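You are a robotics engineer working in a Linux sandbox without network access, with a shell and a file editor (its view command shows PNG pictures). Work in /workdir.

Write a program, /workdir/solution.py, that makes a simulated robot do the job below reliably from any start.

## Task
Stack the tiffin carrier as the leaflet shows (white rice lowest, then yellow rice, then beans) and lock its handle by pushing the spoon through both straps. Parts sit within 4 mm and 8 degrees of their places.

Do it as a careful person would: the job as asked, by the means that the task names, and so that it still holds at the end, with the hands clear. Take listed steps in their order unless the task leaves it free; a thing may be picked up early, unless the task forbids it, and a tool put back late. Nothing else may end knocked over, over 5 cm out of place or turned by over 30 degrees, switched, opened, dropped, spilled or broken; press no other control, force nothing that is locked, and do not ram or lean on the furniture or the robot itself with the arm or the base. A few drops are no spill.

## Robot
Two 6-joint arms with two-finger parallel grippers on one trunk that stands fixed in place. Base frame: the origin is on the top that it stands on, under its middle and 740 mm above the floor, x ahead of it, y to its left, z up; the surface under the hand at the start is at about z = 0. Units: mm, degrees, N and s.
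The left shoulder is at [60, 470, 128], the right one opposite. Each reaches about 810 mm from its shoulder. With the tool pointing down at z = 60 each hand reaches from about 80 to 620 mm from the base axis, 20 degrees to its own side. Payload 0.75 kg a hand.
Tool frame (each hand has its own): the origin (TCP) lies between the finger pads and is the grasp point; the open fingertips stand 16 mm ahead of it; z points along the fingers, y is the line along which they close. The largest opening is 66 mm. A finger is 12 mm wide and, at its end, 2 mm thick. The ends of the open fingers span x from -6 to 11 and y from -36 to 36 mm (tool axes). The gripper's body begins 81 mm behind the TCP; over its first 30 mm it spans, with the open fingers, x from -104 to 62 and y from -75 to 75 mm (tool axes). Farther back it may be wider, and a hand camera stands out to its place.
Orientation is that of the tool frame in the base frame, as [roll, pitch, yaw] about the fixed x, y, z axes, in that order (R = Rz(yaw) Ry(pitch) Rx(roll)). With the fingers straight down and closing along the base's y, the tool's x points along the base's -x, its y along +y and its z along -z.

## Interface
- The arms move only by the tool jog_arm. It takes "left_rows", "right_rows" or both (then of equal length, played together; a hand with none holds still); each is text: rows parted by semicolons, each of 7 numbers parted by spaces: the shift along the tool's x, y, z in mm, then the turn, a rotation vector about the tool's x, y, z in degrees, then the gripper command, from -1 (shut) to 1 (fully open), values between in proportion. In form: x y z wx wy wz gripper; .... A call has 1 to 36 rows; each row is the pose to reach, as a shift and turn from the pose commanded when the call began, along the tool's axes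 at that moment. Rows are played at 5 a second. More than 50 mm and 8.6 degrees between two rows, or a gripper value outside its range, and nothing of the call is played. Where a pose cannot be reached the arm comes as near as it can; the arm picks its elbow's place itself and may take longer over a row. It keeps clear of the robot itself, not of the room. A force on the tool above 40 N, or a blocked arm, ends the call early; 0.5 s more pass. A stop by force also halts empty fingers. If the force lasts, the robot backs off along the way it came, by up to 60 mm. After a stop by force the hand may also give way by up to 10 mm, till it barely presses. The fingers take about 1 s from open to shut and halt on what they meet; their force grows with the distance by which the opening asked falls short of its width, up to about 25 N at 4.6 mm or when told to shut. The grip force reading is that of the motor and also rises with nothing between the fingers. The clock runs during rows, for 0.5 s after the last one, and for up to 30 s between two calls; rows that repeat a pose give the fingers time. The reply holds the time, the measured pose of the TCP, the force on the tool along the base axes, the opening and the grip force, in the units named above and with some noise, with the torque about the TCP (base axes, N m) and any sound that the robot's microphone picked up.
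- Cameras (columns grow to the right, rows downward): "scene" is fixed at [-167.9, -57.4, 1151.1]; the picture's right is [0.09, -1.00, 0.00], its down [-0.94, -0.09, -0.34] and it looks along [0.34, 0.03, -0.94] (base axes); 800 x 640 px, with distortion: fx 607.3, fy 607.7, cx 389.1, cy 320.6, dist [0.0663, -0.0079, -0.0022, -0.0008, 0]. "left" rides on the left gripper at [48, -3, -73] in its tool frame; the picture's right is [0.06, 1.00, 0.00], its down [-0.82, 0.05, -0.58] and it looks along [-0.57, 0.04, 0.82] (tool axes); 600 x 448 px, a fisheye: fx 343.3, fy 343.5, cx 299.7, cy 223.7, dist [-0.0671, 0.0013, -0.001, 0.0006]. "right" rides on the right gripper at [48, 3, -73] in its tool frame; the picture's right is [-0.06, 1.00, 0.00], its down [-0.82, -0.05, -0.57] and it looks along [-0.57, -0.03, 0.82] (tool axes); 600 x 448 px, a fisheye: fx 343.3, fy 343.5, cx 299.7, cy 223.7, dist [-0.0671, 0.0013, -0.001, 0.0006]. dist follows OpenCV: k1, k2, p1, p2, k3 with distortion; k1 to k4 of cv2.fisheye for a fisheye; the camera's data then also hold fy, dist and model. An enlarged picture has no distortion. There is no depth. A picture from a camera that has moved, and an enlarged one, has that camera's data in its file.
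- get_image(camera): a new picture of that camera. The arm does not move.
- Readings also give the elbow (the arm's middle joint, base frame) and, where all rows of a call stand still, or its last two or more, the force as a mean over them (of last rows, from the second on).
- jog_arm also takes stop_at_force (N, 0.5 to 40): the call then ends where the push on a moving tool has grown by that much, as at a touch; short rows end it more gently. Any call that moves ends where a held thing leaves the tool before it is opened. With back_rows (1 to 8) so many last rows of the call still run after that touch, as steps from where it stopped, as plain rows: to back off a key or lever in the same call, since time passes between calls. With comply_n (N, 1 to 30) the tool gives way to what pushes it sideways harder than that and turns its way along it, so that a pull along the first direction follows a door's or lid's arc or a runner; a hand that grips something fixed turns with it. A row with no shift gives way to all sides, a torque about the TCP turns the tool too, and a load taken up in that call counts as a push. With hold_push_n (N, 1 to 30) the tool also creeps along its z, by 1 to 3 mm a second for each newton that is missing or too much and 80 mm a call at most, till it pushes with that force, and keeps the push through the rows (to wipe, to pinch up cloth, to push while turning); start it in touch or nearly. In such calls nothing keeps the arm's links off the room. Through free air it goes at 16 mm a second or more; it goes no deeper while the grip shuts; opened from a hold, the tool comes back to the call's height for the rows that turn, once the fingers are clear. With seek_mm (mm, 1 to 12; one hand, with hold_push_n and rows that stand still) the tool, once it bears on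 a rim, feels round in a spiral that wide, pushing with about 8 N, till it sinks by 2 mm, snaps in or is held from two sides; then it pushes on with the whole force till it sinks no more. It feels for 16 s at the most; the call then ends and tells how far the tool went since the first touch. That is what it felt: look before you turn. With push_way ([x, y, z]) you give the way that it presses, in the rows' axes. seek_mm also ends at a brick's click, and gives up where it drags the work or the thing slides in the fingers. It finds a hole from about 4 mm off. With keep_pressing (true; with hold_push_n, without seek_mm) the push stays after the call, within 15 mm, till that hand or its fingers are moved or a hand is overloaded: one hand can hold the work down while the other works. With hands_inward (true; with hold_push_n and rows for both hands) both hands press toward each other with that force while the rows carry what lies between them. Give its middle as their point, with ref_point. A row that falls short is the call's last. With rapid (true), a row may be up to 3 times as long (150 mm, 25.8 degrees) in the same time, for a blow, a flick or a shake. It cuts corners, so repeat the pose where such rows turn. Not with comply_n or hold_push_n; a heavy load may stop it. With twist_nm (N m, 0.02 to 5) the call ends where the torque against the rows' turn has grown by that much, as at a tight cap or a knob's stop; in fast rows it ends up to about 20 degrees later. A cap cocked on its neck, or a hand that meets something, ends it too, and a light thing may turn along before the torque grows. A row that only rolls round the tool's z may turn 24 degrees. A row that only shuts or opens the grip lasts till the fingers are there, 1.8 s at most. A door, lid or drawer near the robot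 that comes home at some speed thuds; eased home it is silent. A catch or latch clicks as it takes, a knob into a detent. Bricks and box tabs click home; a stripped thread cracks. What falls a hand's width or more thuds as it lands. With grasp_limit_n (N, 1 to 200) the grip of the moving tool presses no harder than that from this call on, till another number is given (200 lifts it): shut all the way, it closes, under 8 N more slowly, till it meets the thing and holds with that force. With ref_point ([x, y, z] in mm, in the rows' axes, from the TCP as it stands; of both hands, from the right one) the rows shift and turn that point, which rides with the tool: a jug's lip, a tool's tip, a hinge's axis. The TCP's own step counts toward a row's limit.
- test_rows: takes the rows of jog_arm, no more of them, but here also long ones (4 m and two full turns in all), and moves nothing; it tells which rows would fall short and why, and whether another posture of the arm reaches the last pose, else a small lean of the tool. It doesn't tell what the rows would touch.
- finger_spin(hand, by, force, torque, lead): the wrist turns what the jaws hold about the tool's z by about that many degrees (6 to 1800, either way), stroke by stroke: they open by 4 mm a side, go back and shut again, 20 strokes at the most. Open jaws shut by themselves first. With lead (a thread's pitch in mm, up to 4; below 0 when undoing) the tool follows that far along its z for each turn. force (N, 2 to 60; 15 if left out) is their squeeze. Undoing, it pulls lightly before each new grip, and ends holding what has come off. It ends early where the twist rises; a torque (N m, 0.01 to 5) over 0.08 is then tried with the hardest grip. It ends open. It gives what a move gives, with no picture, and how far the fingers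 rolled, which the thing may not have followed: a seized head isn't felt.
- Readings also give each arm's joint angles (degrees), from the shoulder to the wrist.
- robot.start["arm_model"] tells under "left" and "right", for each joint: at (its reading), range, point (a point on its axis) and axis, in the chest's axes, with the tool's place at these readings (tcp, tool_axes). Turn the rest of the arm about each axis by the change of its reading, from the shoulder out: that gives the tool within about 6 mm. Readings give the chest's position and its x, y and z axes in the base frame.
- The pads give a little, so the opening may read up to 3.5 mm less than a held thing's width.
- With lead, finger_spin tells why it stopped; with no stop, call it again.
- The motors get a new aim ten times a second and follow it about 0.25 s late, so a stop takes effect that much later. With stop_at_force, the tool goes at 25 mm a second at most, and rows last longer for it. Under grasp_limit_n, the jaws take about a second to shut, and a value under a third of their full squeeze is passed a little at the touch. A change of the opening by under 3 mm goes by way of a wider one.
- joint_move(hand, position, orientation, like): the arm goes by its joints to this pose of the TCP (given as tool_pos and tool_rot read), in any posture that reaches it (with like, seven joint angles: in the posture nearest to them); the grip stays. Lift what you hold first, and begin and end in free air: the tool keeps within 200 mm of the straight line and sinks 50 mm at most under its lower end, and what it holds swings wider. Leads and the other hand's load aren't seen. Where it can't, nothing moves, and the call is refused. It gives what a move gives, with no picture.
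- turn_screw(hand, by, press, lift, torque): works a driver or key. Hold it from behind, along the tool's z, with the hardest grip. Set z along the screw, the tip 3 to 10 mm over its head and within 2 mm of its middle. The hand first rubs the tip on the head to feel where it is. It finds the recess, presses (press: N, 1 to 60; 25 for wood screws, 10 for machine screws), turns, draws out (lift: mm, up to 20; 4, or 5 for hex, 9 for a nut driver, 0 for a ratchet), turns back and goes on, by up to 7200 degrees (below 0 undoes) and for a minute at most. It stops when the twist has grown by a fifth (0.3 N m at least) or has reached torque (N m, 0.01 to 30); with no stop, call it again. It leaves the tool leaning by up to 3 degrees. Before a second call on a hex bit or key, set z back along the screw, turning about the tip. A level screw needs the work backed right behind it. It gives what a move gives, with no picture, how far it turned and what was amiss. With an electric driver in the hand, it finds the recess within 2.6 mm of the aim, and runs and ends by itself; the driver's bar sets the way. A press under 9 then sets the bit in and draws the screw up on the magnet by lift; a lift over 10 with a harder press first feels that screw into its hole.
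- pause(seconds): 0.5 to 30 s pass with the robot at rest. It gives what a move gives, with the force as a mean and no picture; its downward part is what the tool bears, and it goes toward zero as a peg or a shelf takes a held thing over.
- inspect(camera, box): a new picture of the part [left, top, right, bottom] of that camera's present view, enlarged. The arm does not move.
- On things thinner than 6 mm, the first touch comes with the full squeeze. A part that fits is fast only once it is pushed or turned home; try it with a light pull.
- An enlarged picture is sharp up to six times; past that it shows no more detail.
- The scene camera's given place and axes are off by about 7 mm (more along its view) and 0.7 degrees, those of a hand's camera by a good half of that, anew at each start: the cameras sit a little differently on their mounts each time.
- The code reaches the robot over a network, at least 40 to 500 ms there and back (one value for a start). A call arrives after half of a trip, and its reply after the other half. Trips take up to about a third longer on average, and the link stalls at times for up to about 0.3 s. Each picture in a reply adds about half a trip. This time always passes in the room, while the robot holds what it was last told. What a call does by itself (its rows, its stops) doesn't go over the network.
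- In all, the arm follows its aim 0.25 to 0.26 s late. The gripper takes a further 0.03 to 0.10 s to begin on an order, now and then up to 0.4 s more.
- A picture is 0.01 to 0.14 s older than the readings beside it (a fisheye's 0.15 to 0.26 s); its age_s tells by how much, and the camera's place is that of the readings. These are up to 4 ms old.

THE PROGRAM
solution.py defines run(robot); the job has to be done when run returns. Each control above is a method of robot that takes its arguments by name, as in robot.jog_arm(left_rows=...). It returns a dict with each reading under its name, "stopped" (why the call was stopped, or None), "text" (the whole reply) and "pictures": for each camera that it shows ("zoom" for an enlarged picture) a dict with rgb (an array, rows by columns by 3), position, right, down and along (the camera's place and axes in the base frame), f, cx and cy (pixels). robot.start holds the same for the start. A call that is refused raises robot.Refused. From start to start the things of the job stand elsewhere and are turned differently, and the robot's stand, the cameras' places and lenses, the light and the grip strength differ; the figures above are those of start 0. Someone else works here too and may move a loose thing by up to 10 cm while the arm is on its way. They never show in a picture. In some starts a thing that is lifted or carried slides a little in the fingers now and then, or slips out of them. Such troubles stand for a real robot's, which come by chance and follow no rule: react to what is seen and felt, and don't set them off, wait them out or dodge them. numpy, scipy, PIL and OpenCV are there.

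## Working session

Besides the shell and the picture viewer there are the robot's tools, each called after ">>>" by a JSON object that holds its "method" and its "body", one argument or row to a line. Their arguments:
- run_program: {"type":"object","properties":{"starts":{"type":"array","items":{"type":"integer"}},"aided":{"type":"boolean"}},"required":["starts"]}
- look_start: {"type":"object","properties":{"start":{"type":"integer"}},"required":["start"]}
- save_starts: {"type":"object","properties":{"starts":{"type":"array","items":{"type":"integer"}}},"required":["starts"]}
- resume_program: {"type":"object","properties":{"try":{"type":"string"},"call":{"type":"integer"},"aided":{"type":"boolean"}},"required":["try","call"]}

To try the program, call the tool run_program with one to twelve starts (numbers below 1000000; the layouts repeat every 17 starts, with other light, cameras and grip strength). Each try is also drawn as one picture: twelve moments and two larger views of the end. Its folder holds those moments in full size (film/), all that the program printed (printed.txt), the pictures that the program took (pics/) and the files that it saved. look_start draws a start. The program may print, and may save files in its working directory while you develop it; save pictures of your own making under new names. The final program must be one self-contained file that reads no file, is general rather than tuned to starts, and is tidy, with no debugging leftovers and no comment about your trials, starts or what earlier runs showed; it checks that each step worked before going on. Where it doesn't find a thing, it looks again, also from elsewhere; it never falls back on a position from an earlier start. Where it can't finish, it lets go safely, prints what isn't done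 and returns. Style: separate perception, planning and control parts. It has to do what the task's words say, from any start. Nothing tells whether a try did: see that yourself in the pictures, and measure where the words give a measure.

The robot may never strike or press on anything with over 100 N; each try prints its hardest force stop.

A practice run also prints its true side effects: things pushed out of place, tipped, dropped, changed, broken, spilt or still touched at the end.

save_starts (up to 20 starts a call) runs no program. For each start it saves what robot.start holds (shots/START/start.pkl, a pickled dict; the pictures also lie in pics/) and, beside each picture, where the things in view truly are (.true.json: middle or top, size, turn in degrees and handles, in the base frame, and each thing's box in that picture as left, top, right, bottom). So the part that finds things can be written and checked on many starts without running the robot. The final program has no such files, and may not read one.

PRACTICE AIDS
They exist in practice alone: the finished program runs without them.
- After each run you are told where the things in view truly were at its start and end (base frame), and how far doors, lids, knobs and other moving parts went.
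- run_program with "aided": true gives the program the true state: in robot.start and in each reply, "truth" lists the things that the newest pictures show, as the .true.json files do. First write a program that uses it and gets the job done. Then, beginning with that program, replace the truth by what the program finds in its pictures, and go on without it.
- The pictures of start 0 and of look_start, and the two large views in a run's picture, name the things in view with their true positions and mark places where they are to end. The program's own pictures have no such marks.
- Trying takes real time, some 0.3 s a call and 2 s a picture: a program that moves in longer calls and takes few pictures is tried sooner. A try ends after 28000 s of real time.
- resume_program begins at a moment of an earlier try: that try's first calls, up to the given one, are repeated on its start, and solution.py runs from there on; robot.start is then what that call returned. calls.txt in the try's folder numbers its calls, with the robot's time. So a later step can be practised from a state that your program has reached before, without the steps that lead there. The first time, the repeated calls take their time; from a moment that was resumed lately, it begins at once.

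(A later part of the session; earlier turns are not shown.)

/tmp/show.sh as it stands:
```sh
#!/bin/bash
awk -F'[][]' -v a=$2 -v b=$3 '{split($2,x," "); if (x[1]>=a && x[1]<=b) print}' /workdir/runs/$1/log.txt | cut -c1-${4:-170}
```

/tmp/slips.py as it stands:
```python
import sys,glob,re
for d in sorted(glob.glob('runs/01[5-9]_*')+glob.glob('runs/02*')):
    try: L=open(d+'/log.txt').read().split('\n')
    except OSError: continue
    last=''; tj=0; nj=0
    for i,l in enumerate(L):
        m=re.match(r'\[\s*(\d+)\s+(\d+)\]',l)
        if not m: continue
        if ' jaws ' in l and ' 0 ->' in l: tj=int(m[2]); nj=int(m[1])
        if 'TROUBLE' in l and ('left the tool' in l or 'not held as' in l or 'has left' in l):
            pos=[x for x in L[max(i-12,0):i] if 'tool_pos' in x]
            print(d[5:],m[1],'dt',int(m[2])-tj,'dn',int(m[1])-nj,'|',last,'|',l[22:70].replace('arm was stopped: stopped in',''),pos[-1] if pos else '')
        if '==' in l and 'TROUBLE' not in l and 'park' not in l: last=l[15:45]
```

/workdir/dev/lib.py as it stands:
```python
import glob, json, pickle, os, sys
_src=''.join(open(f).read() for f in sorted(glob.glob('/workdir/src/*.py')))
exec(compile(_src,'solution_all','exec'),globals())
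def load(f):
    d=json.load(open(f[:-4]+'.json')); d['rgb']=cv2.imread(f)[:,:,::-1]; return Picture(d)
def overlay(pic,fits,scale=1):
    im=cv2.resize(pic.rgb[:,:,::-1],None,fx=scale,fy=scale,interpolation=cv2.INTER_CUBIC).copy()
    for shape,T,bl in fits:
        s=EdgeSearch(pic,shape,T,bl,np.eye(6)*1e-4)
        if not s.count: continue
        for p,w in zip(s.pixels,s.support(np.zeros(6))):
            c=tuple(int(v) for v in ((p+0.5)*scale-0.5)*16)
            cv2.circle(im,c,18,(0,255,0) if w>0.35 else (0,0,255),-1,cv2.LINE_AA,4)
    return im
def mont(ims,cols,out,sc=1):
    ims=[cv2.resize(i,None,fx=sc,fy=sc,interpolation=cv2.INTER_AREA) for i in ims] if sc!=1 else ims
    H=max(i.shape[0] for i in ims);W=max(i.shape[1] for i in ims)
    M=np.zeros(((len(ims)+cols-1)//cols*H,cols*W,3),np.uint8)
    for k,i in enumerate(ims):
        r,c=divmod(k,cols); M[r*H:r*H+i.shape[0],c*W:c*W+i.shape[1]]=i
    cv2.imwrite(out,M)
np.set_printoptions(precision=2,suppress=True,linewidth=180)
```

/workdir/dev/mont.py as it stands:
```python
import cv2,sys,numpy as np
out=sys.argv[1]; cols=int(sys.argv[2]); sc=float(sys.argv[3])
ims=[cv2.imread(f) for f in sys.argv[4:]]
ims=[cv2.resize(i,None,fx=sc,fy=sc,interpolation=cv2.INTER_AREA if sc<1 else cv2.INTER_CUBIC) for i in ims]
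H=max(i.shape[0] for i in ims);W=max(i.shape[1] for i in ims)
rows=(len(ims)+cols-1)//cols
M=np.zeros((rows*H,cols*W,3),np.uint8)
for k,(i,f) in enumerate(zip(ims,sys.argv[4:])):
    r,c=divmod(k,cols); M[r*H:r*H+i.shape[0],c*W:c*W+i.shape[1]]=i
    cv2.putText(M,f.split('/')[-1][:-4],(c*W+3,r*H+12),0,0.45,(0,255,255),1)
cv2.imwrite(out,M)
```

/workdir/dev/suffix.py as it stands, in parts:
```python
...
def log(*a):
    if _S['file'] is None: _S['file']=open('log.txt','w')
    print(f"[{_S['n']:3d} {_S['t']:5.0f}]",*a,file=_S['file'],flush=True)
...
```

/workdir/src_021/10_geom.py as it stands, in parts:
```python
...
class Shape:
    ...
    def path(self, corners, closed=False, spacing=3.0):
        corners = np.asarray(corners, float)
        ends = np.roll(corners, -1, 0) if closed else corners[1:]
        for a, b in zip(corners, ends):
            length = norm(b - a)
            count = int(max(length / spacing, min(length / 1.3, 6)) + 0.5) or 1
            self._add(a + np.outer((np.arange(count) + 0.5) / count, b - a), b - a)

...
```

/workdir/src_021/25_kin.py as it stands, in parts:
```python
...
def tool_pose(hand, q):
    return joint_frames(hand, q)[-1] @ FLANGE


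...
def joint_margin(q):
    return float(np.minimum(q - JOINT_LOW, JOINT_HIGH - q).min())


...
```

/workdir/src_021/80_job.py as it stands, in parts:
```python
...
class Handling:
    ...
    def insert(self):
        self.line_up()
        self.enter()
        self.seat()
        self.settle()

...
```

```bash
cd /workdir && python3 /tmp/slips.py | cut -c1-190 | grep -v "021_start98"; python3 /tmp/slide2.py 021
```

```text
015_start14 246 dt 4 dn 2 | close_on handle |  the left  row 10 (le right_tool_pos: [290.6, -470.7, 308.9]
015_start14 264 dt 4 dn 2 | close_on handle |  the left  row 10 (le right_tool_pos: [290.7, -470.4, 309.1]
016_start1 176 dt 4 dn 2 | close_on lid |  the right  row 10 (r right_tool_pos: [322.3, -213.0, 73.2]
016_start13 42 dt 7 dn 4 | set_down white rice |  the right  row 11 (r right_tool_pos: [214.8, -113.4, 168.5]
016_start14 70 dt 46 dn 28 | steer white rice |  the left  row 6 (lef right_tool_pos: [285.4, -127.5, 268.8]
016_start14 91 dt 17 dn 7 | post_watcher yellow rice |  the left  row 17 (le right_tool_pos: [314.2, -59.1, 231.4]
016_start14 385 dt 145 dn 70 | set_down spoon |  the spoon is not held as it should be 
016_start7 89 dt 3 dn 1 | close_on yellow rice |  the yellow rice is not held as it should be 
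016_start9 41 dt 16 dn 7 | post_watcher white rice |  the right  row 18 (r right_tool_pos: [243.9, -163.2, 330.8]
017_start16 327 dt 21 dn 11 | set_down spoon |  the right  row 1 (ri right_tool_pos: [284.2, -239.1, 174.5]
017_start20 71 dt 4 dn 2 | withdraw white rice |  the left  row 10 (le right_tool_pos: [288.9, -465.7, 309.8]
017_start20 273 dt 4 dn 2 | withdraw handle |  the left  row 8 (lef right_tool_pos: [290.3, -468.7, 314.9]
017_start28 215 dt 15 dn 8 | post_watcher lid |  the left  row 10 (le right_tool_pos: [377.7, 48.6, 244.6]
017_start30 69 dt 2 dn 2 | withdraw white rice |  the white rice is not held as it should be 
017_start48 543 dt 71 dn 67 | advance spoon -47.0 |  the left  row 1 (lef right_tool_pos: [291.1, -123.0, 258.1]
018_start16 350 dt 3 dn 2 | advance spoon -86.5 |  the right  row 4 (ri right_tool_pos: [370.4, -107.3, 183.0]
018_start16 378 dt 14 dn 6 | withdraw spoon |  the spoon is not held as it should be 
018_start51 200 dt 2 dn 1 | withdraw lid |  the lid is not held as it should be 
018_start51 263 dt 4 dn 2 | withdraw handle |  the left  row 10 (le right_tool_pos: [295.5, -470.0, 309.0]
018_start51 280 dt 4 dn 2 | withdraw handle |  the left  row 10 (le right_tool_pos: [295.0, -470.2, 308.8]
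019_start68 70 dt 51 dn 24 | steer white rice |  the right  row 5 (ri right_tool_pos: [189.5, -95.3, 228.3]
019_start73 94 dt 54 dn 26 | post_watcher white rice |  the left  row 7 (lef right_tool_pos: [181.5, -60.2, 238.5]
019_start73 283 dt 15 dn 7 | post_watcher handle |  the left  row 9 (lef right_tool_pos: [207.0, -30.4, 262.4]
019_start75 119 dt 39 dn 14 | set_down yellow rice |  the left  row 7 (lef right_tool_pos: [424.5, -97.5, 225.2]
019_start76 135 dt 3 dn 1 | close_on yellow rice |  the yellow rice is not held as it should be 
019_start79 176 dt 3 dn 1 | close_on beans |  the beans is not held as it should be 
019_start79 265 dt 17 dn 8 | post_watcher lid |  the left  row 11 (le right_tool_pos: [376.6, 49.8, 241.5]
019_start79 389 dt 34 dn 11 | post_watcher spoon |  the left  row 6 (lef right_tool_pos: [374.3, 54.2, 240.9]
019_start79 437 dt 48 dn 31 | advance spoon -47.0 |  the left  row 8 (lef right_tool_pos: [375.4, 53.2, 239.1]
020_start86 106 dt 16 dn 7 | post_watcher yellow rice |  the left  row 15 (le right_tool_pos: [404.2, -66.1, 228.6]
020_start93 142 dt 30 dn 14 | steer yellow rice |  the left  row 7 (lef right_tool_pos: [176.6, 37.6, 232.2]
020_start94 329 dt 2 dn 1 | close_on spoon |  the spoon is not held as it should be 
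020_start94 349 dt 8 dn 6 | post_watcher spoon |  the spoon is not held as it should be 
020_start94 351 dt 11 dn 8 | set_down spoon |  the right  row 1 (ri right_tool_pos: [220.6, -288.9, 59.8]
020_start95 170 dt 41 dn 26 | seat beans |  the left  row 9 (lef right_tool_pos: [192.3, -60.3, 270.9]
021_start100 62 dt 28 dn 11 | post_watcher white rice |  the left  row 13 (le right_tool_pos: [320.2, -22.6, 256.3]
021_start105 50 dt 6 dn 4 | set_down white rice |  the right  row 6 (ri right_tool_pos: [201.8, -135.0, 147.0]
021_start108 53 dt 7 dn 5 | set_down white rice |  the right  row 8 (ri right_tool_pos: [264.3, -190.4, 106.0]
021_start108 81 dt 3 dn 1 | close_on white rice |  the white rice is not held as it should be 
21_start105 handl 12>8(k1,z31) end z165
21_start108 white 17>12(k15,z133) end z4 | yello 18>12(k6,z194) end z58
```

```bash
cd /workdir && R=runs/021_start100; ls $R/film; sed -n '/STOPPED/,+22p' $R/log.txt | head -24 | cut -c1-200; python3 dev/mont.py /tmp/m.png 3 0.7 $R/ov_057.jpg $R/ov_060.jpg $R/ov_066.jpg $R/ov_067.jpg $R/ov_077.jpg $R/ov_122.jpg
```

```text
00_0s.png
01_25s.png
02_49s.png
03_86s.png
04_108s.png
05_136s.png
06_179s.png
07_212s.png
08_267s.png
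09_336s.png
10_395s.png
11_495s.png
[ 61   120] STOPPED time: 119.6
left_tool_pos: [138.0, 184.1, 319.7]
left_tool_rot: [175.5, 0.2, 46.7]
left_wrist_force: [0.4, 1.6, -0.5]
left_ft_torque: [0.06, 0.08, -0.09]
left_grip_width: 0.0
left_gripper_force: 16.4
left_joint angles: [76.3, -12.1, 0.0, 85.7, -2.4, 102.6, -57.6]
left_elbow: [58.1, 477.1, 435.2]
right_tool_pos: [320.2, -22.6, 256.3]
right_tool_rot: [179.5, 31.1, -36.7]
right_wrist_force: [-4.9, -6.0, -4.5]
right_ft_torque: [0.0, 0.0, -0.05]
right_grip_width: 65.9
right_gripper_force: 0.0
right_joint angles: [48.4, 39.5, 0.0, 29.9, 33.3, 110.5, -83.1]
right_elbow: [213.8, -294.7, 318.8]
left jo
[ 62   121] == TROUBLE the left arm was stopped: stopped in row 13 (left hand): the held thing left the tool; the commanded pose is now the measured one
[ 62   121] == recover white rice
[ 62   121] == release white rice 24.0
[ 63   122]  jaws left 22 -> 22.2
[ 64   124]  move l  5 want[-0.1   1.37 -6.2   0.04  4.83  0.01] miss[ 0.   -0.17 -0.41  0.16  0.42  0.06] xyz[0.1 1.6 2.9] sag[ 0.01 -0.75 -1.22 -0.02  0.59  0.17] F[-0.  5. -5.] w22.2
```

View /tmp/m.png

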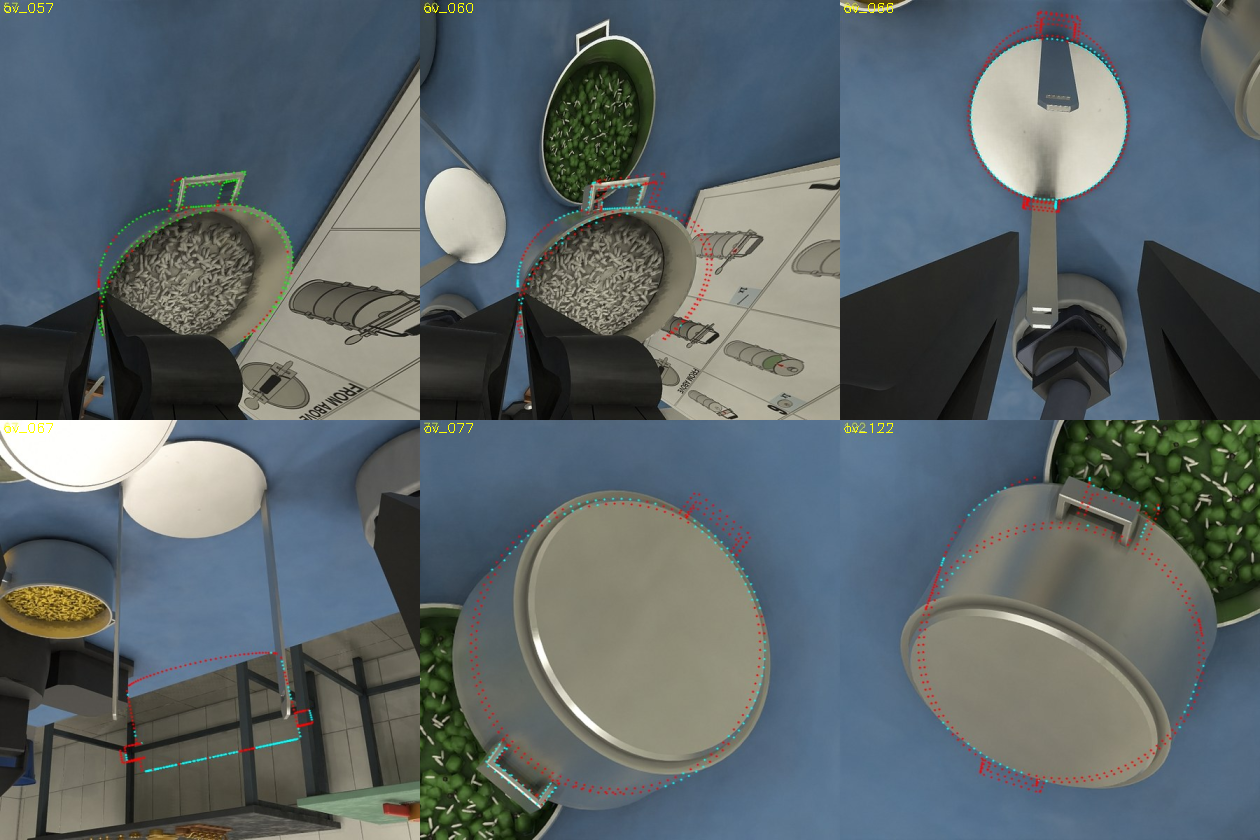

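```bash
cd /workdir && /tmp/show.sh 021_start98 545 569 170; R=runs/021_start98; ls $R/ov_5[4-6]*; 
```

```text
[545   904]    fit r spoon       q0.88 n321 d[-0.3 -1.   4.2 -0.3 -0.6 -0.2] sd[7.2 6.8 6.  1.3 1.1 3.2]
[545   904] == plan spoon left cost 9.3 tilt 28 at [37.3  0.  -8. ] last True [502.9  37.2 171.8]
[545   904] == pick spoon
[545   904] == park  right
[546   914]  move r 10 want[-15.   -25.75  14.73  -0.01  11.02   0.19] miss[-0.02 -0.73  0.41 -0.01 -0.59  0.3 ] xyz[-0.2 -0.5  3.3] sag[ 0.02 -1.66 -0.02  0.2  -0.58  0.
[547   918]  move r 19 want[ -41.79  -35.31   23.57   -0.97   12.56 -116.91] miss[ 0.06 -1.14 -0.02  0.02  0.03 -0.04] xyz[-3.7  0.3  4.7] sag[ 0.01 -1.04 -0.49  0.24  0.
[548   924]  move l 25 want[-58.93  45.78  -5.63  -0.89 -64.97   1.57] miss[-0.15  1.19 -0.18  0.23 -0.02 -0.17] xyz[-0.8 -0.4 -9.9] sag[-0.07  0.03 -0.72  0.11 -0.17 -0.
[549   924]    fit l spoon       q0.88 n353 d[ 1.2 -1.4  1.3 -0.2 -0.5  0.1] sd[5.3 6.  7.6 1.8 2.3 1.4]
[550   926]  move l  5 want[ 0.08  5.64 -2.94  0.15 -3.19 -0.12] miss[ 0.09 -0.35  0.41 -0.17  0.17  0.05] xyz[-0.7  2.3  0.5] sag[ 0.02 -1.3  -0.35 -0.05 -0.19 -0.11] F[
[551   926]    fit l spoon       q0.88 n283 d[-0.2 -0.2 -0.3  0.   0.1 -0. ] sd[1.9 2.1 3.2 1.2 0.5 0.4]
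[551   926] == close_on spoon
[552   928]  move l  4 want[-0.15  4.65 -2.58  0.12 -2.3  -0.02] miss[-0.13 -0.4   0.22  0.32 -0.32 -0.53] xyz[-0.3 -0.8  3.1] sag[-0.15 -1.11 -0.56  0.21 -0.35 -0.26] F[
[553   928]    fit l spoon       q0.87 n258 d[-0.6 -0.1 -0.4  0.1  0.2  0. ] sd[1.8 2.3 3.2 1.  0.5 0.4]
[554   930]  move l  2 want[ 0.    0.    0.81  0.   -1.01  0.  ] miss[-0.12 -0.22 -0.34  0.32  0.31 -0.23] xyz[ 0.2 -1.5  3.7] sag[-0.1  -0.91 -0.47  0.03 -0.07  0.05] F[
[555   930]    fit l spoon       q0.87 n255 d[ 0.3 -0.1 -0.2  0.   0.  -0. ] sd[1.4 1.2 2.2 0.9 0.4 0.3]
[556   932]  move l  2 want[ 0.    0.    0.73  0.   -0.54  0.  ] miss[-0.08 -0.45  0.28  0.11 -0.7  -0.2 ] xyz[ 0.3 -1.5  3.9] sag[-0.06 -0.85  0.08 -0.11 -0.41  0.  ] F[
[557   932]    fit l spoon       q0.87 n251 d[-0.   0.1  0.1  0.   0.1  0. ] sd[1.4 1.1 2.6 0.8 0.4 0.3]
[558   933]  move l  1 want[-0.   -0.05 -0.02  0.    0.07 -0.  ] miss[-0.04 -0.13  0.27 -0.01 -0.1  -0.22] xyz[-0.8  0.7 -0.2] sag[-0.06 -0.85  0.08 -0.11 -0.41  0.  ] F[
[559   935]  jaws left 0 -> 7.0
[560   938]  move l  9 want[ 0.   -3.82 -2.46 -0.    6.28  0.01] miss[-0.11  0.61  1.18  0.05 -0.49 -0.35] xyz[ -3.6   4.3 -12.7] sag[-0.06 -0.85  0.08 -0.11 -0.41  0.  ]
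[561   938]    fit l spoon       q0.34 n218 d[ 0.   4.4  0.3 -0.6  1.  -0.7] sd[1.5 2.1 2.3 1.7 1.6 1.5]
[561   938]    wide l spoon       q0.33 n216 d[ 1.1  4.  -1.9 -0.4  5.2 -1.4]
[562   938]    fit l spoon       q0.33 n213 d[ 0.4  4.3 -0.7 -0.4  0.2 -0.5] sd[1.5 2.1 2.3 1.7 1.6 1.5]
[562   938]    wide l spoon       q0.31 n221 d[ 0.2  4.2 -0.4  0.8  7.6 -1.7]
[562   938] == TROUBLE the spoon is not held as it should be
[562   938] == recover spoon
[562   938] == set_down spoon
[563   940]  move l  2 want[ 0.01  0.01 -0.29  0.02 -1.23  0.15] miss[-0.05 -0.13 -0.16  0.24 -0.04  0.02] xyz[ 0.6 -1.   2.4] sag[-0.01 -1.53 -0.96 -0.08  0.1   0.21] F[
[564   940]    fit l spoon       q0.38 n219 d[ 0.2  4.3 -0.4 -0.5  0.9 -0.6] sd[1.6 2.1 2.4 1.7 1.6 1.5]
[564   940]    wide l spoon       q0.34 n210 d[-3.4  4.5  0.7 -0.6 -0.2 -0.6]
[565   940]    fit l spoon       q0.37 n214 d[ 0.3  4.2 -1.1 -0.4  0.2 -0.5] sd[1.6 2.1 2.4 1.7 1.6 1.5]
[565   940]    wide l spoon       q0.36 n217 d[ 1.4  4.1 -2.1 -0.4  2.6 -0.9]
[565   940] == TROUBLE the spoon is not held as it should be
[565   940] == recover spoon
[565   940] == set_down spoon
[566   942]  move l  2 want[ 0.01  0.04  0.29 -0.15  0.02 -0.17] miss[-0.09 -0.19 -0.   -0.09  0.07 -0.28] xyz[-0.9 -0.5  1.7] sag[-0.   -1.5  -0.68 -0.23  0.12  0.04] F[
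[567   942]    fit l spoon       q0.37 n215 d[ 0.3  4.3 -0.6 -0.5  0.4 -0.6] sd[1.6 2.1 2.4 1.7 1.7 1.5]
[567   942]    wide l spoon       q0.35 n221 d[-3.5  4.5  1.1 -0.6  0.4 -0.7]
[568   942]    fit l spoon       q0.37 n215 d[ 0.3  4.3 -0.6 -0.5  0.4 -0.6] sd[1.6 2.1 2.4 1.7 1.7 1.5]
[568   942]    wide l spoon       q0.37 n231 d[-4.5  3.8 -3.7  0.1  1.6 -0.9]
[568   942] == TROUBLE the spoon is not held as it should be
[568   942] == recover spoon
[568   942] == set_down spoon
[569   945]  move l  2 want[0.03 0.05 0.12 0.18 0.06 0.19] miss[-0.09 -0.2   0.29  0.16  0.18  0.24] xyz[-1.4  1.4 -0.2] sag[ 0.03 -1.45 -0.56 -0.05  0.17  0.23] F[ 0. -0
runs/021_start98/ov_545.jpg
runs/021_start98/ov_549.jpg
runs/021_start98/ov_551.jpg
runs/021_start98/ov_553.jpg
runs/021_start98/ov_555.jpg
runs/021_start98/ov_557.jpg
runs/021_start98/ov_561.jpg
runs/021_start98/ov_562.jpg
runs/021_start98/ov_564.jpg
runs/021_start98/ov_565.jpg
runs/021_start98/ov_567.jpg
runs/021_start98/ov_568.jpg
```

```bash
cd /workdir && /tmp/show.sh 021_start108 376 413 150 | grep -v "cannot put\|recover spoon"; R=runs/021_start108; ls $R/ov_3[89]* $R/ov_4* | xargs -n1 basename | tr '\n' ' '
```

```text
right_wrist_force: [4.3, 4.7, 0.4]
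[376   748]  move r  7 want[  1.31   6.96   6.29  -1.12 -11.5    1.6 ] miss[ 0.04  0.4   0.21  0.13 -0.16 -0.02] xyz[-1.3  0.2 -2.1] sag[ 0.05  0.13 -
[377   748]    fit r spoon       q0.88 n323 d[ 0.  -0.5 -0.1  0.1  0.2  0. ] sd[2.1 2.3 1.9 1.5 0.6 0.6]
[377   748] == close_on spoon
[378   750]  move r  4 want[-0.14  3.98  3.45 -0.25 -8.11  0.15] miss[ 0.2  -1.5  -0.92 -0.29  2.62  0.33] xyz[-0.4 -0.4  8.2] sag[ 0.05 -0.44 -0.22 -
[379   750]    fit r spoon       q0.87 n322 d[-0.4 -0.5 -0.3  0.   0.1  0. ] sd[1.5 1.7 1.5 1.4 0.4 0.5]
[380   752]  move r  3 want[ 0.    1.29  1.14  0.   -2.56  0.  ] miss[-0.1  -1.57 -0.87 -0.09  2.52 -0.01] xyz[-0.2 -0.7  8.2] sag[-0.24  0.81  0.9   
[381   752]    fit r spoon       q0.87 n322 d[-0.1 -0.  -0.   0.1  0.1  0. ] sd[1.  1.2 1.2 1.3 0.3 0.2]
[382   754]  move r  3 want[ 0.    1.23  1.16  0.   -2.66  0.  ] miss[-0.22 -1.27 -0.95 -0.02  2.46 -0.16] xyz[ 0.1 -0.8  7.6] sag[-0.26  2.1   2.02  
[383   754]    fit r spoon       q0.86 n322 d[ 0.2  0.  -0.1  0.1  0.   0. ] sd[0.8 1.  0.8 1.2 0.2 0.3]
[384   756]  move r  3 want[ 0.    1.05  1.15  0.11 -2.61  0.  ] miss[-0.06 -1.18 -0.98 -0.19  2.56  0.05] xyz[-0.1 -0.9  7.5] sag[-0.2   3.2   3.12  
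[385   758]  jaws right 0 -> 6.7
[386   760]  move r  9 want[-0.   -6.47 -5.38  0.16 11.84 -0.3 ] miss[-0.18  1.32 -1.51 -0.15  0.54 -0.43] xyz[6.  0.5 3.1] sag[-0.2   3.2   3.12  0.0
[387   760]    fit r spoon       q0.84 n240 d[ 0.7  0.1 -0.2 -0.1  0.2 -0.3] sd[1.3 1.4 1.7 1.9 1.6 1.5]
[387   760] == TROUBLE the spoon has slid toward the fingertips
[387   760] == set_down spoon
[388   762]  move r  2 want[-0.88 -0.17  2.83  0.8  -3.   -1.2 ] miss[ 0.18 -0.87 -0.32 -0.53  0.57  0.38] xyz[ 1.  -0.9  4.1] sag[-0.27  1.58  4.86  
[389   762]    fit r spoon       q0.85 n239 d[ 0.  -0.   0.  -0.1  0.  -0. ] sd[0.4 0.3 0.6 1.7 0.5 0.2]
[390   765]  move r  6 want[-0.36  4.04  3.42  0.43 -6.97 -0.44] miss[-0.26 -2.07  1.13  0.28  0.81 -0.33] xyz[-7.2 -1.7  1.2] sag[-0.69  2.22  5.38  
[391   768]  move r  8 want[ 0.26  4.93  0.67 -0.32 -5.47  0.4 ] miss[-0.21 -1.48 -0.72 -0.28  2.17 -0.32] xyz[-0.  -1.5  7.4] sag[-0.2   3.2   3.12  
[391   768] == release spoon 75.0
[392   770]  jaws right 44 -> 43.9
[393   774]  move r 16 want[  0.31  -9.3  -10.21   0.15  19.5   -0.01] miss[ 0.16  2.23 -2.06 -0.19 -0.1  -0.34] xyz[10.4  2.5  3.3] sag[-0.2   3.2   
[394   774]    fit r spoon       q0.87 n315 d[-0.5  0.2  1.2 -0.1 -0.8  0.3] sd[6.  6.3 3.4 1.2 1.1 3.2]
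[394   774] == plan spoon right cost 8.3 tilt 20 at [43.8 -0.  -8.7] last False [220.    0.    4.8]
[394   774] == pick spoon
[394   774] == park  left
[395   782]  move r  6 want[ 18.07  15.26  -5.63 -10.9    7.12  22.63] miss[-1.18 -0.48  1.06  0.16 -0.39 -2.32] xyz[-3.  -5.6 -2.8] sag[-0.48  0.75  
[396   782]    fit r spoon       q0.87 n353 d[-1.2 -0.1 -0.   0.1 -0.4  0.1] sd[3.4 3.1 4.5 1.8 2.1 0.8]
[397   785]  move r  6 want[-0.66  3.76  6.08 -1.8  -9.86  3.16] miss[-0.02 -2.17  0.67  0.58  1.03 -1.06] xyz[-5.5 -1.5  5.1] sag[ 0.71  1.06  4.56 -
[398   785]    fit r spoon       q0.87 n303 d[ 0.2 -0.3  0.   0.   0.2  0. ] sd[2.3 2.  1.5 1.5 0.6 0.6]
[398   785] == close_on spoon
[399   787]  move r  5 want[-1.62  4.72  3.48 -1.83 -7.97  1.57] miss[ 0.1  -1.34  0.67  0.43  0.56 -0.18] xyz[-4.6 -1.   2.4] sag[ 0.66  3.01  4.11 -
[400   787]    fit r spoon       q0.89 n263 d[ 0.2 -0.3 -0.3  0.   0.1  0. ] sd[2.  1.7 1.3 1.4 0.5 0.5]
[401   789]  move r  2 want[-0.32  0.69  0.   -0.41 -1.24  0.  ] miss[ 0.27 -0.75  0.26  0.22  1.06  0.14] xyz[-4.  -1.1  2.4] sag[ 0.47  4.21  3.66 -
[402   789]    fit r spoon       q0.88 n260 d[ 0.1  0.5 -0.1  0.1  0.2 -0. ] sd[1.3 1.  1.  1.3 0.4 0.3]
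[403   791]  move r  1 want[-0.   -0.09 -0.04  0.02  0.13 -0.04] miss[-0.1  -0.28  0.33  0.06 -0.06  0.03] xyz[-1.5 -0.9 -0.2] sag[ 0.47  4.21  3.66 -
[404   793]  jaws right 0 -> 7.1
[405   796]  move r  9 want[ 0.   -6.88 -4.16  1.02 10.74 -2.74] miss[ 0.05  1.47 -0.28 -0.58 -0.99  0.97] xyz[ 4.2  0.6 -3.9] sag[ 0.47  4.21  3.66 -
[406   796]    fit r spoon       q0.86 n269 d[ 1.2 -4.1  0.2 -0.   0.2 -0.5] sd[1.5 1.3 1.8 1.9 1.6 1.5]
[406   796] == set_down spoon
[407   802]  move r 16 want[ 23.52  24.4  -35.75  -4.62   6.85 -19.69] miss[-0.52  2.17  0.86 -0.12 -2.6   0.03] xyz[  3.9   0.2 -18.4] sag[ 0.44  2.5
[408   806]  move r 16 want[ 23.29  21.57 -36.    -2.98   7.69 -21.07] miss[-0.11  0.92 -0.26  0.43 -0.51 -0.55] xyz[ 0.   2.2 -7.3] sag[ 0.99  0.37  
[409   808]  move r  4 want[ 0.11  2.05  5.   -0.88 -6.66  3.39] miss[ 0.19 -0.65  0.61  0.49 -0.32 -0.28] xyz[-3.4 -0.2  2. ] sag[ 1.11 -0.56  3.71 -
[410   808]    fit r spoon       q0.86 n258 d[-0.  -0.1 -0.8  0.2 -0.5 -0. ] sd[0.4 0.3 1.1 1.6 0.8 0.2]
[411   810]  move r  5 want[-0.42  1.95  1.44 -0.3  -2.9   1.04] miss[ 0.4  -1.29  1.89 -0.27 -0.79  0.19] xyz[-3.9 -3.6  2.3] sag[ 0.9  -0.3   3.72 -
[412   812] STOPPED time: 812.2
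[413   813] == TROUBLE the right arm was stopped: stopped in row 5 (right hand): the force on the tool passed its limit at 41 N (the readings are from
[413   813] == set_down spoon
[413   813] == set_down spoon
[413   813] == set_down spoon
[413   813] == set_down spoon
[413   813] == set_down spoon
[413   813] == set_down spoon
[413   813] == set_down spoon
[413   813] == set_down spoon
[413   813] == set_down spoon
[413   813] == set_down spoon
[413   813] == set_down spoon
[413   813] == TROUBLE a move of the right arm was refused: row 1 steps farther than a row can; nothing moved
[413   813] == release spoon 24.0
ov_381.jpg ov_383.jpg ov_387.jpg ov_389.jpg ov_394.jpg ov_396.jpg ov_398.jpg ov_400.jpg ov_402.jpg ov_406.jpg ov_410.jpg 
```

```bash
cd /workdir && R=runs/021_start98; Q=runs/021_start108; python3 dev/mont.py /tmp/m.png 3 0.75 $R/ov_557.jpg $R/ov_561.jpg $R/ov_564.jpg $Q/ov_379.jpg $Q/ov_383.jpg $Q/ov_387.jpg $Q/ov_402.jpg $Q/ov_406.jpg $Q/ov_410.jpg; grep -E "^\[(37[6-9]|38[0-6]|39[0-1]|41[0-2]) " $Q/log.txt | grep move | sed 's/want.*xyz/xyz/' | cut -c1-130; sed -n '/^\[412.*STOPPED/,+16p' $Q/log.txt | cut -c1-100 | grep right
```

```text
[376   748]  move r  7 xyz[-1.3  0.2 -2.1] sag[ 0.05  0.13 -0.22  0.06 -0.36 -0.18] F[ 1. -2.  3.] w43.6
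[378   750]  move r  4 xyz[-0.4 -0.4  8.2] sag[ 0.05 -0.44 -0.22 -0.17 -0.24  0.02] F[ 0. -0.  3.] w43.6
[380   752]  move r  3 xyz[-0.2 -0.7  8.2] sag[-0.24  0.81  0.9   0.03 -2.86 -0.32] F[ 1. -0.  2.] w43.6
[382   754]  move r  3 xyz[ 0.1 -0.8  7.6] sag[-0.26  2.1   2.02  0.04 -5.43 -0.34] F[ 1. -1.  2.] w43.6
[384   756]  move r  3 xyz[-0.1 -0.9  7.5] sag[-0.2   3.2   3.12  0.05 -7.94 -0.29] F[ 1. -0.  2.] w43.6
[386   760]  move r  9 xyz[6.  0.5 3.1] sag[-0.2   3.2   3.12  0.05 -7.94 -0.29] F[-2.  1. -4.] w6.7
[390   765]  move r  6 xyz[-7.2 -1.7  1.2] sag[-0.69  2.22  5.38  0.76 -9.06 -0.69] F[2. 1. 2.] w6.7
[391   768]  move r  8 xyz[-0.  -1.5  7.4] sag[-0.2   3.2   3.12  0.05 -7.94 -0.29] F[0. 1. 3.] w6.7
[411   810]  move r  5 xyz[-3.9 -3.6  2.3] sag[ 0.9  -0.3   3.72 -1.48 -4.96  3.39] F[-0.  2.  2.] w7.1
right_tool_pos: [252.2, -27.1, 21.1]
right_tool_rot: [-180.0, -23.4, -31.0]
right_wrist_force: [0.8, 0.5, 0.6]
right_ft_torque: [0.06, 0.01, 0.05]
right_grip_width: 7.1
right_gripper_force: 20.9
right_joint angles: [75.6, 36.9, 0.0, 78.2, -23.5, 73.3, -64.9]
right_elbow: [117.6, -248.6, 331.4]
```

View /tmp/m.png

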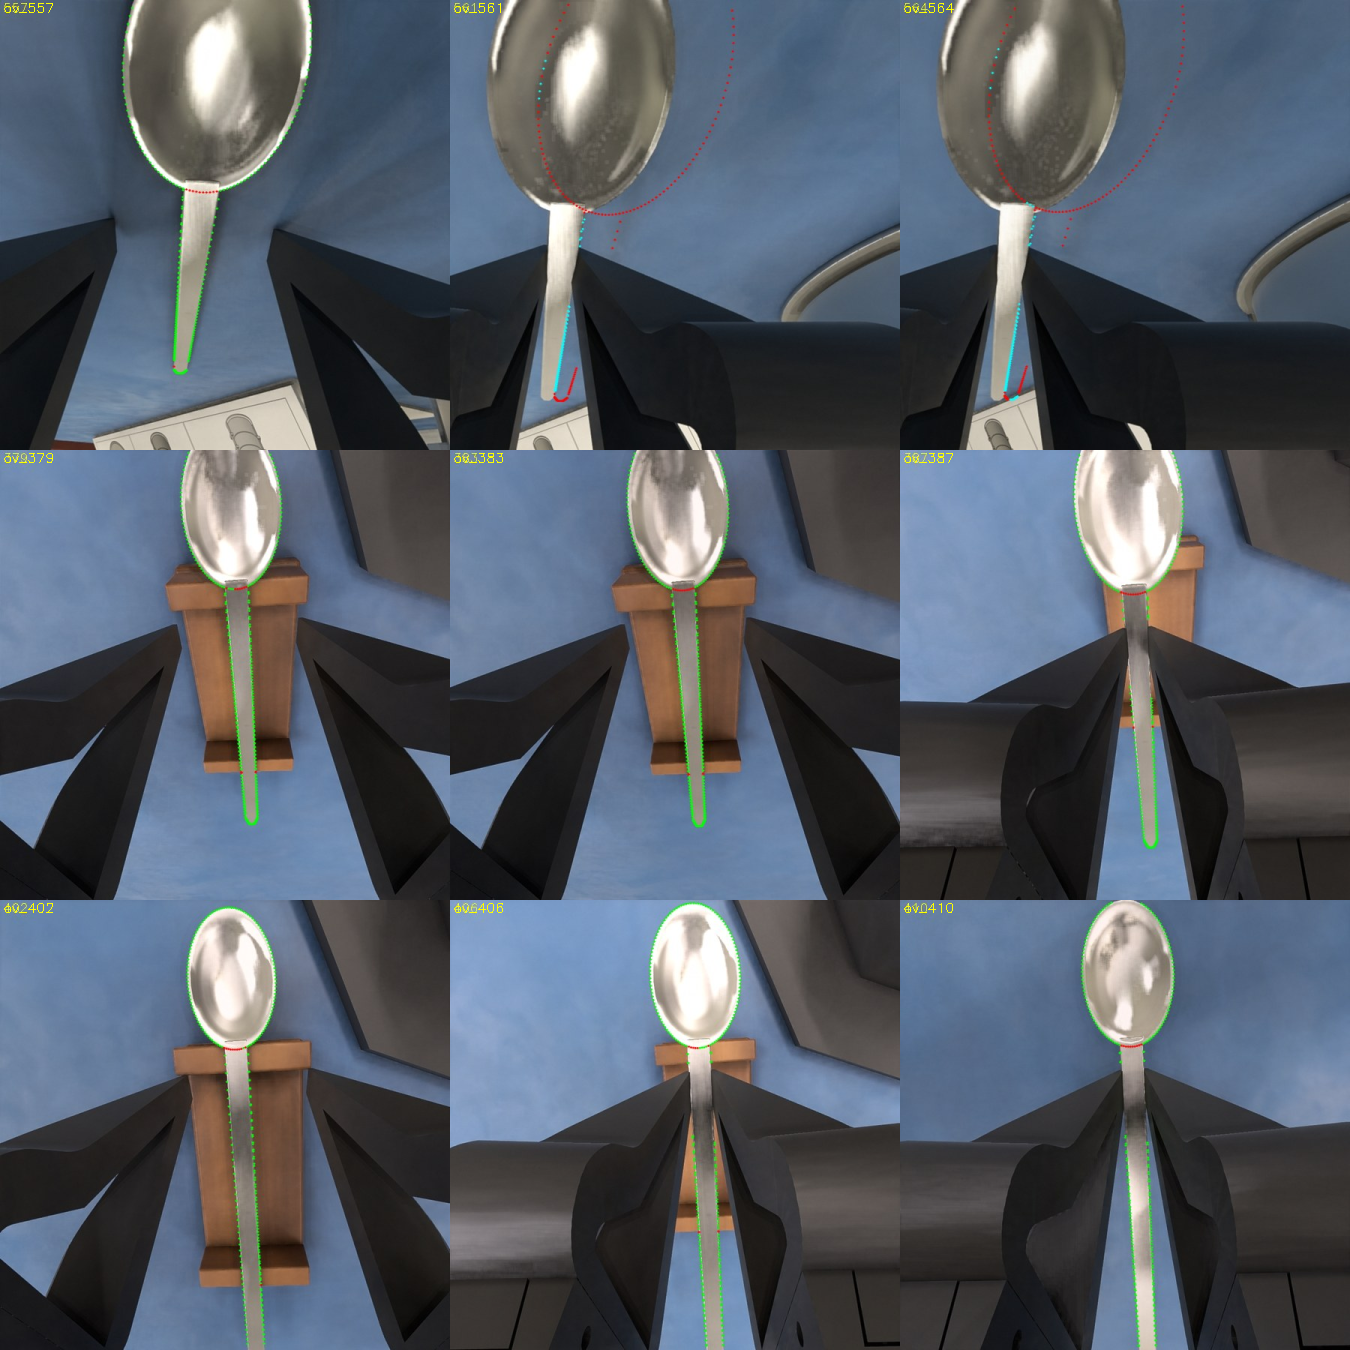

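```bash
cd /workdir && Q=runs/021_start108; head -5 $Q/calls.txt | cut -c1-200; sed -n '376,386p' $Q/calls.txt | cut -c1-260; cat src/25_kin.py; python3 - <<'EOF'
import sys; sys.path.insert(0,'/workdir/dev')
from lib import *
fits,moves=pickle.load(open('/workdir/runs/021_start108/log.pkl','rb'))
for m in moves:
    if 374<=m['n']<=386: print(m['n'],m['q'],tool_pose('right',m['q'])[:3,3],joint_margin(m['q']))
EOF
```

```text
1 0.9 s joint_move
2 2.0 s joint_move
3 2.3 s inspect
4 2.8 s inspect
5 6.9 s jog_arm
376 748.2 s jog_arm
377 748.5 s inspect
378 750.4 s jog_arm
379 750.8 s inspect
380 752.2 s jog_arm
381 752.5 s inspect
382 754.0 s jog_arm
383 754.3 s inspect
384 755.6 s jog_arm
385 757.6 s jog_arm
386 760.4 s jog_arm
# ----------------------------------------------------------------------------
# Geometry: the arms
# ----------------------------------------------------------------------------

SHOULDERS = {"left": np.array([60.0, 470.0, 128.0]), "right": np.array([60.0, -470.0, 128.0])}
ELBOW = np.array([59.55, 0.0, 300.0])
FOREARM_LENGTH, HAND_LENGTH = 300.0, 199.7
JOINT_AXES = (Z, Y, Y, X, Y, X)
FLANGE = shift(HAND_LENGTH, 0, 0) @ pose([[0, 0, 1], [0, 1, 0], [-1, 0, 0]])
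JOINT_LOW = np.array([-165, -80, -64, -110, 12, -162])
JOINT_HIGH = np.array([165, 66, 78, 110, 120, 162])
JOINT_LEVERS = np.array([8.0, 8.0, 6.0, 4.0, 4.0, 2.2])   # about the most that one degree moves anything


def joint_frames(hand, q):
    T, frames = shift(*SHOULDERS[hand]), []
    for index, (axis, angle) in enumerate(zip(JOINT_AXES, q)):
        if index in (2, 3):
            T = T @ shift(*(ELBOW if index == 2 else FOREARM_LENGTH * X))
        T = T @ turn(axis, angle)
        frames.append(T)
    return frames


def tool_pose(hand, q):
    return joint_frames(hand, q)[-1] @ FLANGE


def joint_steps(hand, q):
    """Columns: the step of the tool, in the base frame, for one degree of each joint."""
    return np.array([carry_step(T)[:, 3:] @ axis for T, axis in zip(joint_frames(hand, q), JOINT_AXES)]).T


def joints(hand, T):
    """Joint angles for a tool pose; out of reach, the elbow comes out straight."""
    wrist = T[:3, 3] - HAND_LENGTH * T[:3, 2] - SHOULDERS[hand]
    upper, crook = norm(ELBOW), np.arctan2(ELBOW[0], ELBOW[2])
    bend = np.arccos(np.clip((wrist @ wrist - upper ** 2 - FOREARM_LENGTH ** 2) / (2 * upper * FOREARM_LENGTH), -1, 1))
    lift = (np.arctan2(np.hypot(*wrist[:2]), wrist[2]) - crook
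            - np.arctan2(FOREARM_LENGTH * np.sin(bend), upper + FOREARM_LENGTH * np.cos(bend)))
    q = [heading(wrist), np.degrees(lift), np.degrees(bend + crook) - 90]
    R = (turn(Z, q[0]) @ turn(Y, q[1] + q[2]))[:3, :3].T @ T[:3, :3] @ FLANGE[:3, :3].T
    return np.r_[q, np.degrees([np.arctan2(R[1, 0], -R[2, 0]), np.arccos(np.clip(R[0, 0], -1, 1)),
                                np.arctan2(R[0, 1], R[0, 2])])]


def joint_margin(q):
    return float(np.minimum(q - JOINT_LOW, JOINT_HIGH - q).min())


def arm_bodies(hand, q, opening):
    """The fingers, palm, forearm and upper arm as (shape, pose)."""
    frames = joint_frames(hand, q)
    tool = frames[-1] @ FLANGE
    return [(finger_shape(round(opening)), tool), (PALM, tool), (FOREARM, frames[2]), (UPPER_ARM, frames[1])]


def other(hand):
    return HANDS[1 - HANDS.index(hand)]


374 [ 13.26 -33.89  52.69  -0.96  72.45 -50.64] [ 218.2 -436.   113.9] 25.30645328747343
376 [ 14.75 -26.38  59.1   -2.06  60.75 -48.94] [ 216.7 -435.2   61.8] 18.897942468749164
378 [ 14.78 -23.71  61.43  -2.48  55.32 -48.63] [ 217.2 -435.9   43.8] 16.57063973592281
380 [ 14.77 -23.75  61.5   -2.49  55.28 -48.63] [ 216.9 -436.    43.6] 16.495488463848517
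382 [ 14.67 -23.51  61.48  -2.42  55.14 -48.76] [ 217.2 -436.    43. ] 16.520828678051657
384 [ 14.78 -23.47  61.5   -2.51  55.15 -48.6 ] [ 217.  -436.    42.8] 16.501023940248132
386 [ 14.62 -28.65  54.75  -2.41  67.19 -49.35] [ 223.  -435.5   88.6] 23.24663861892472
```

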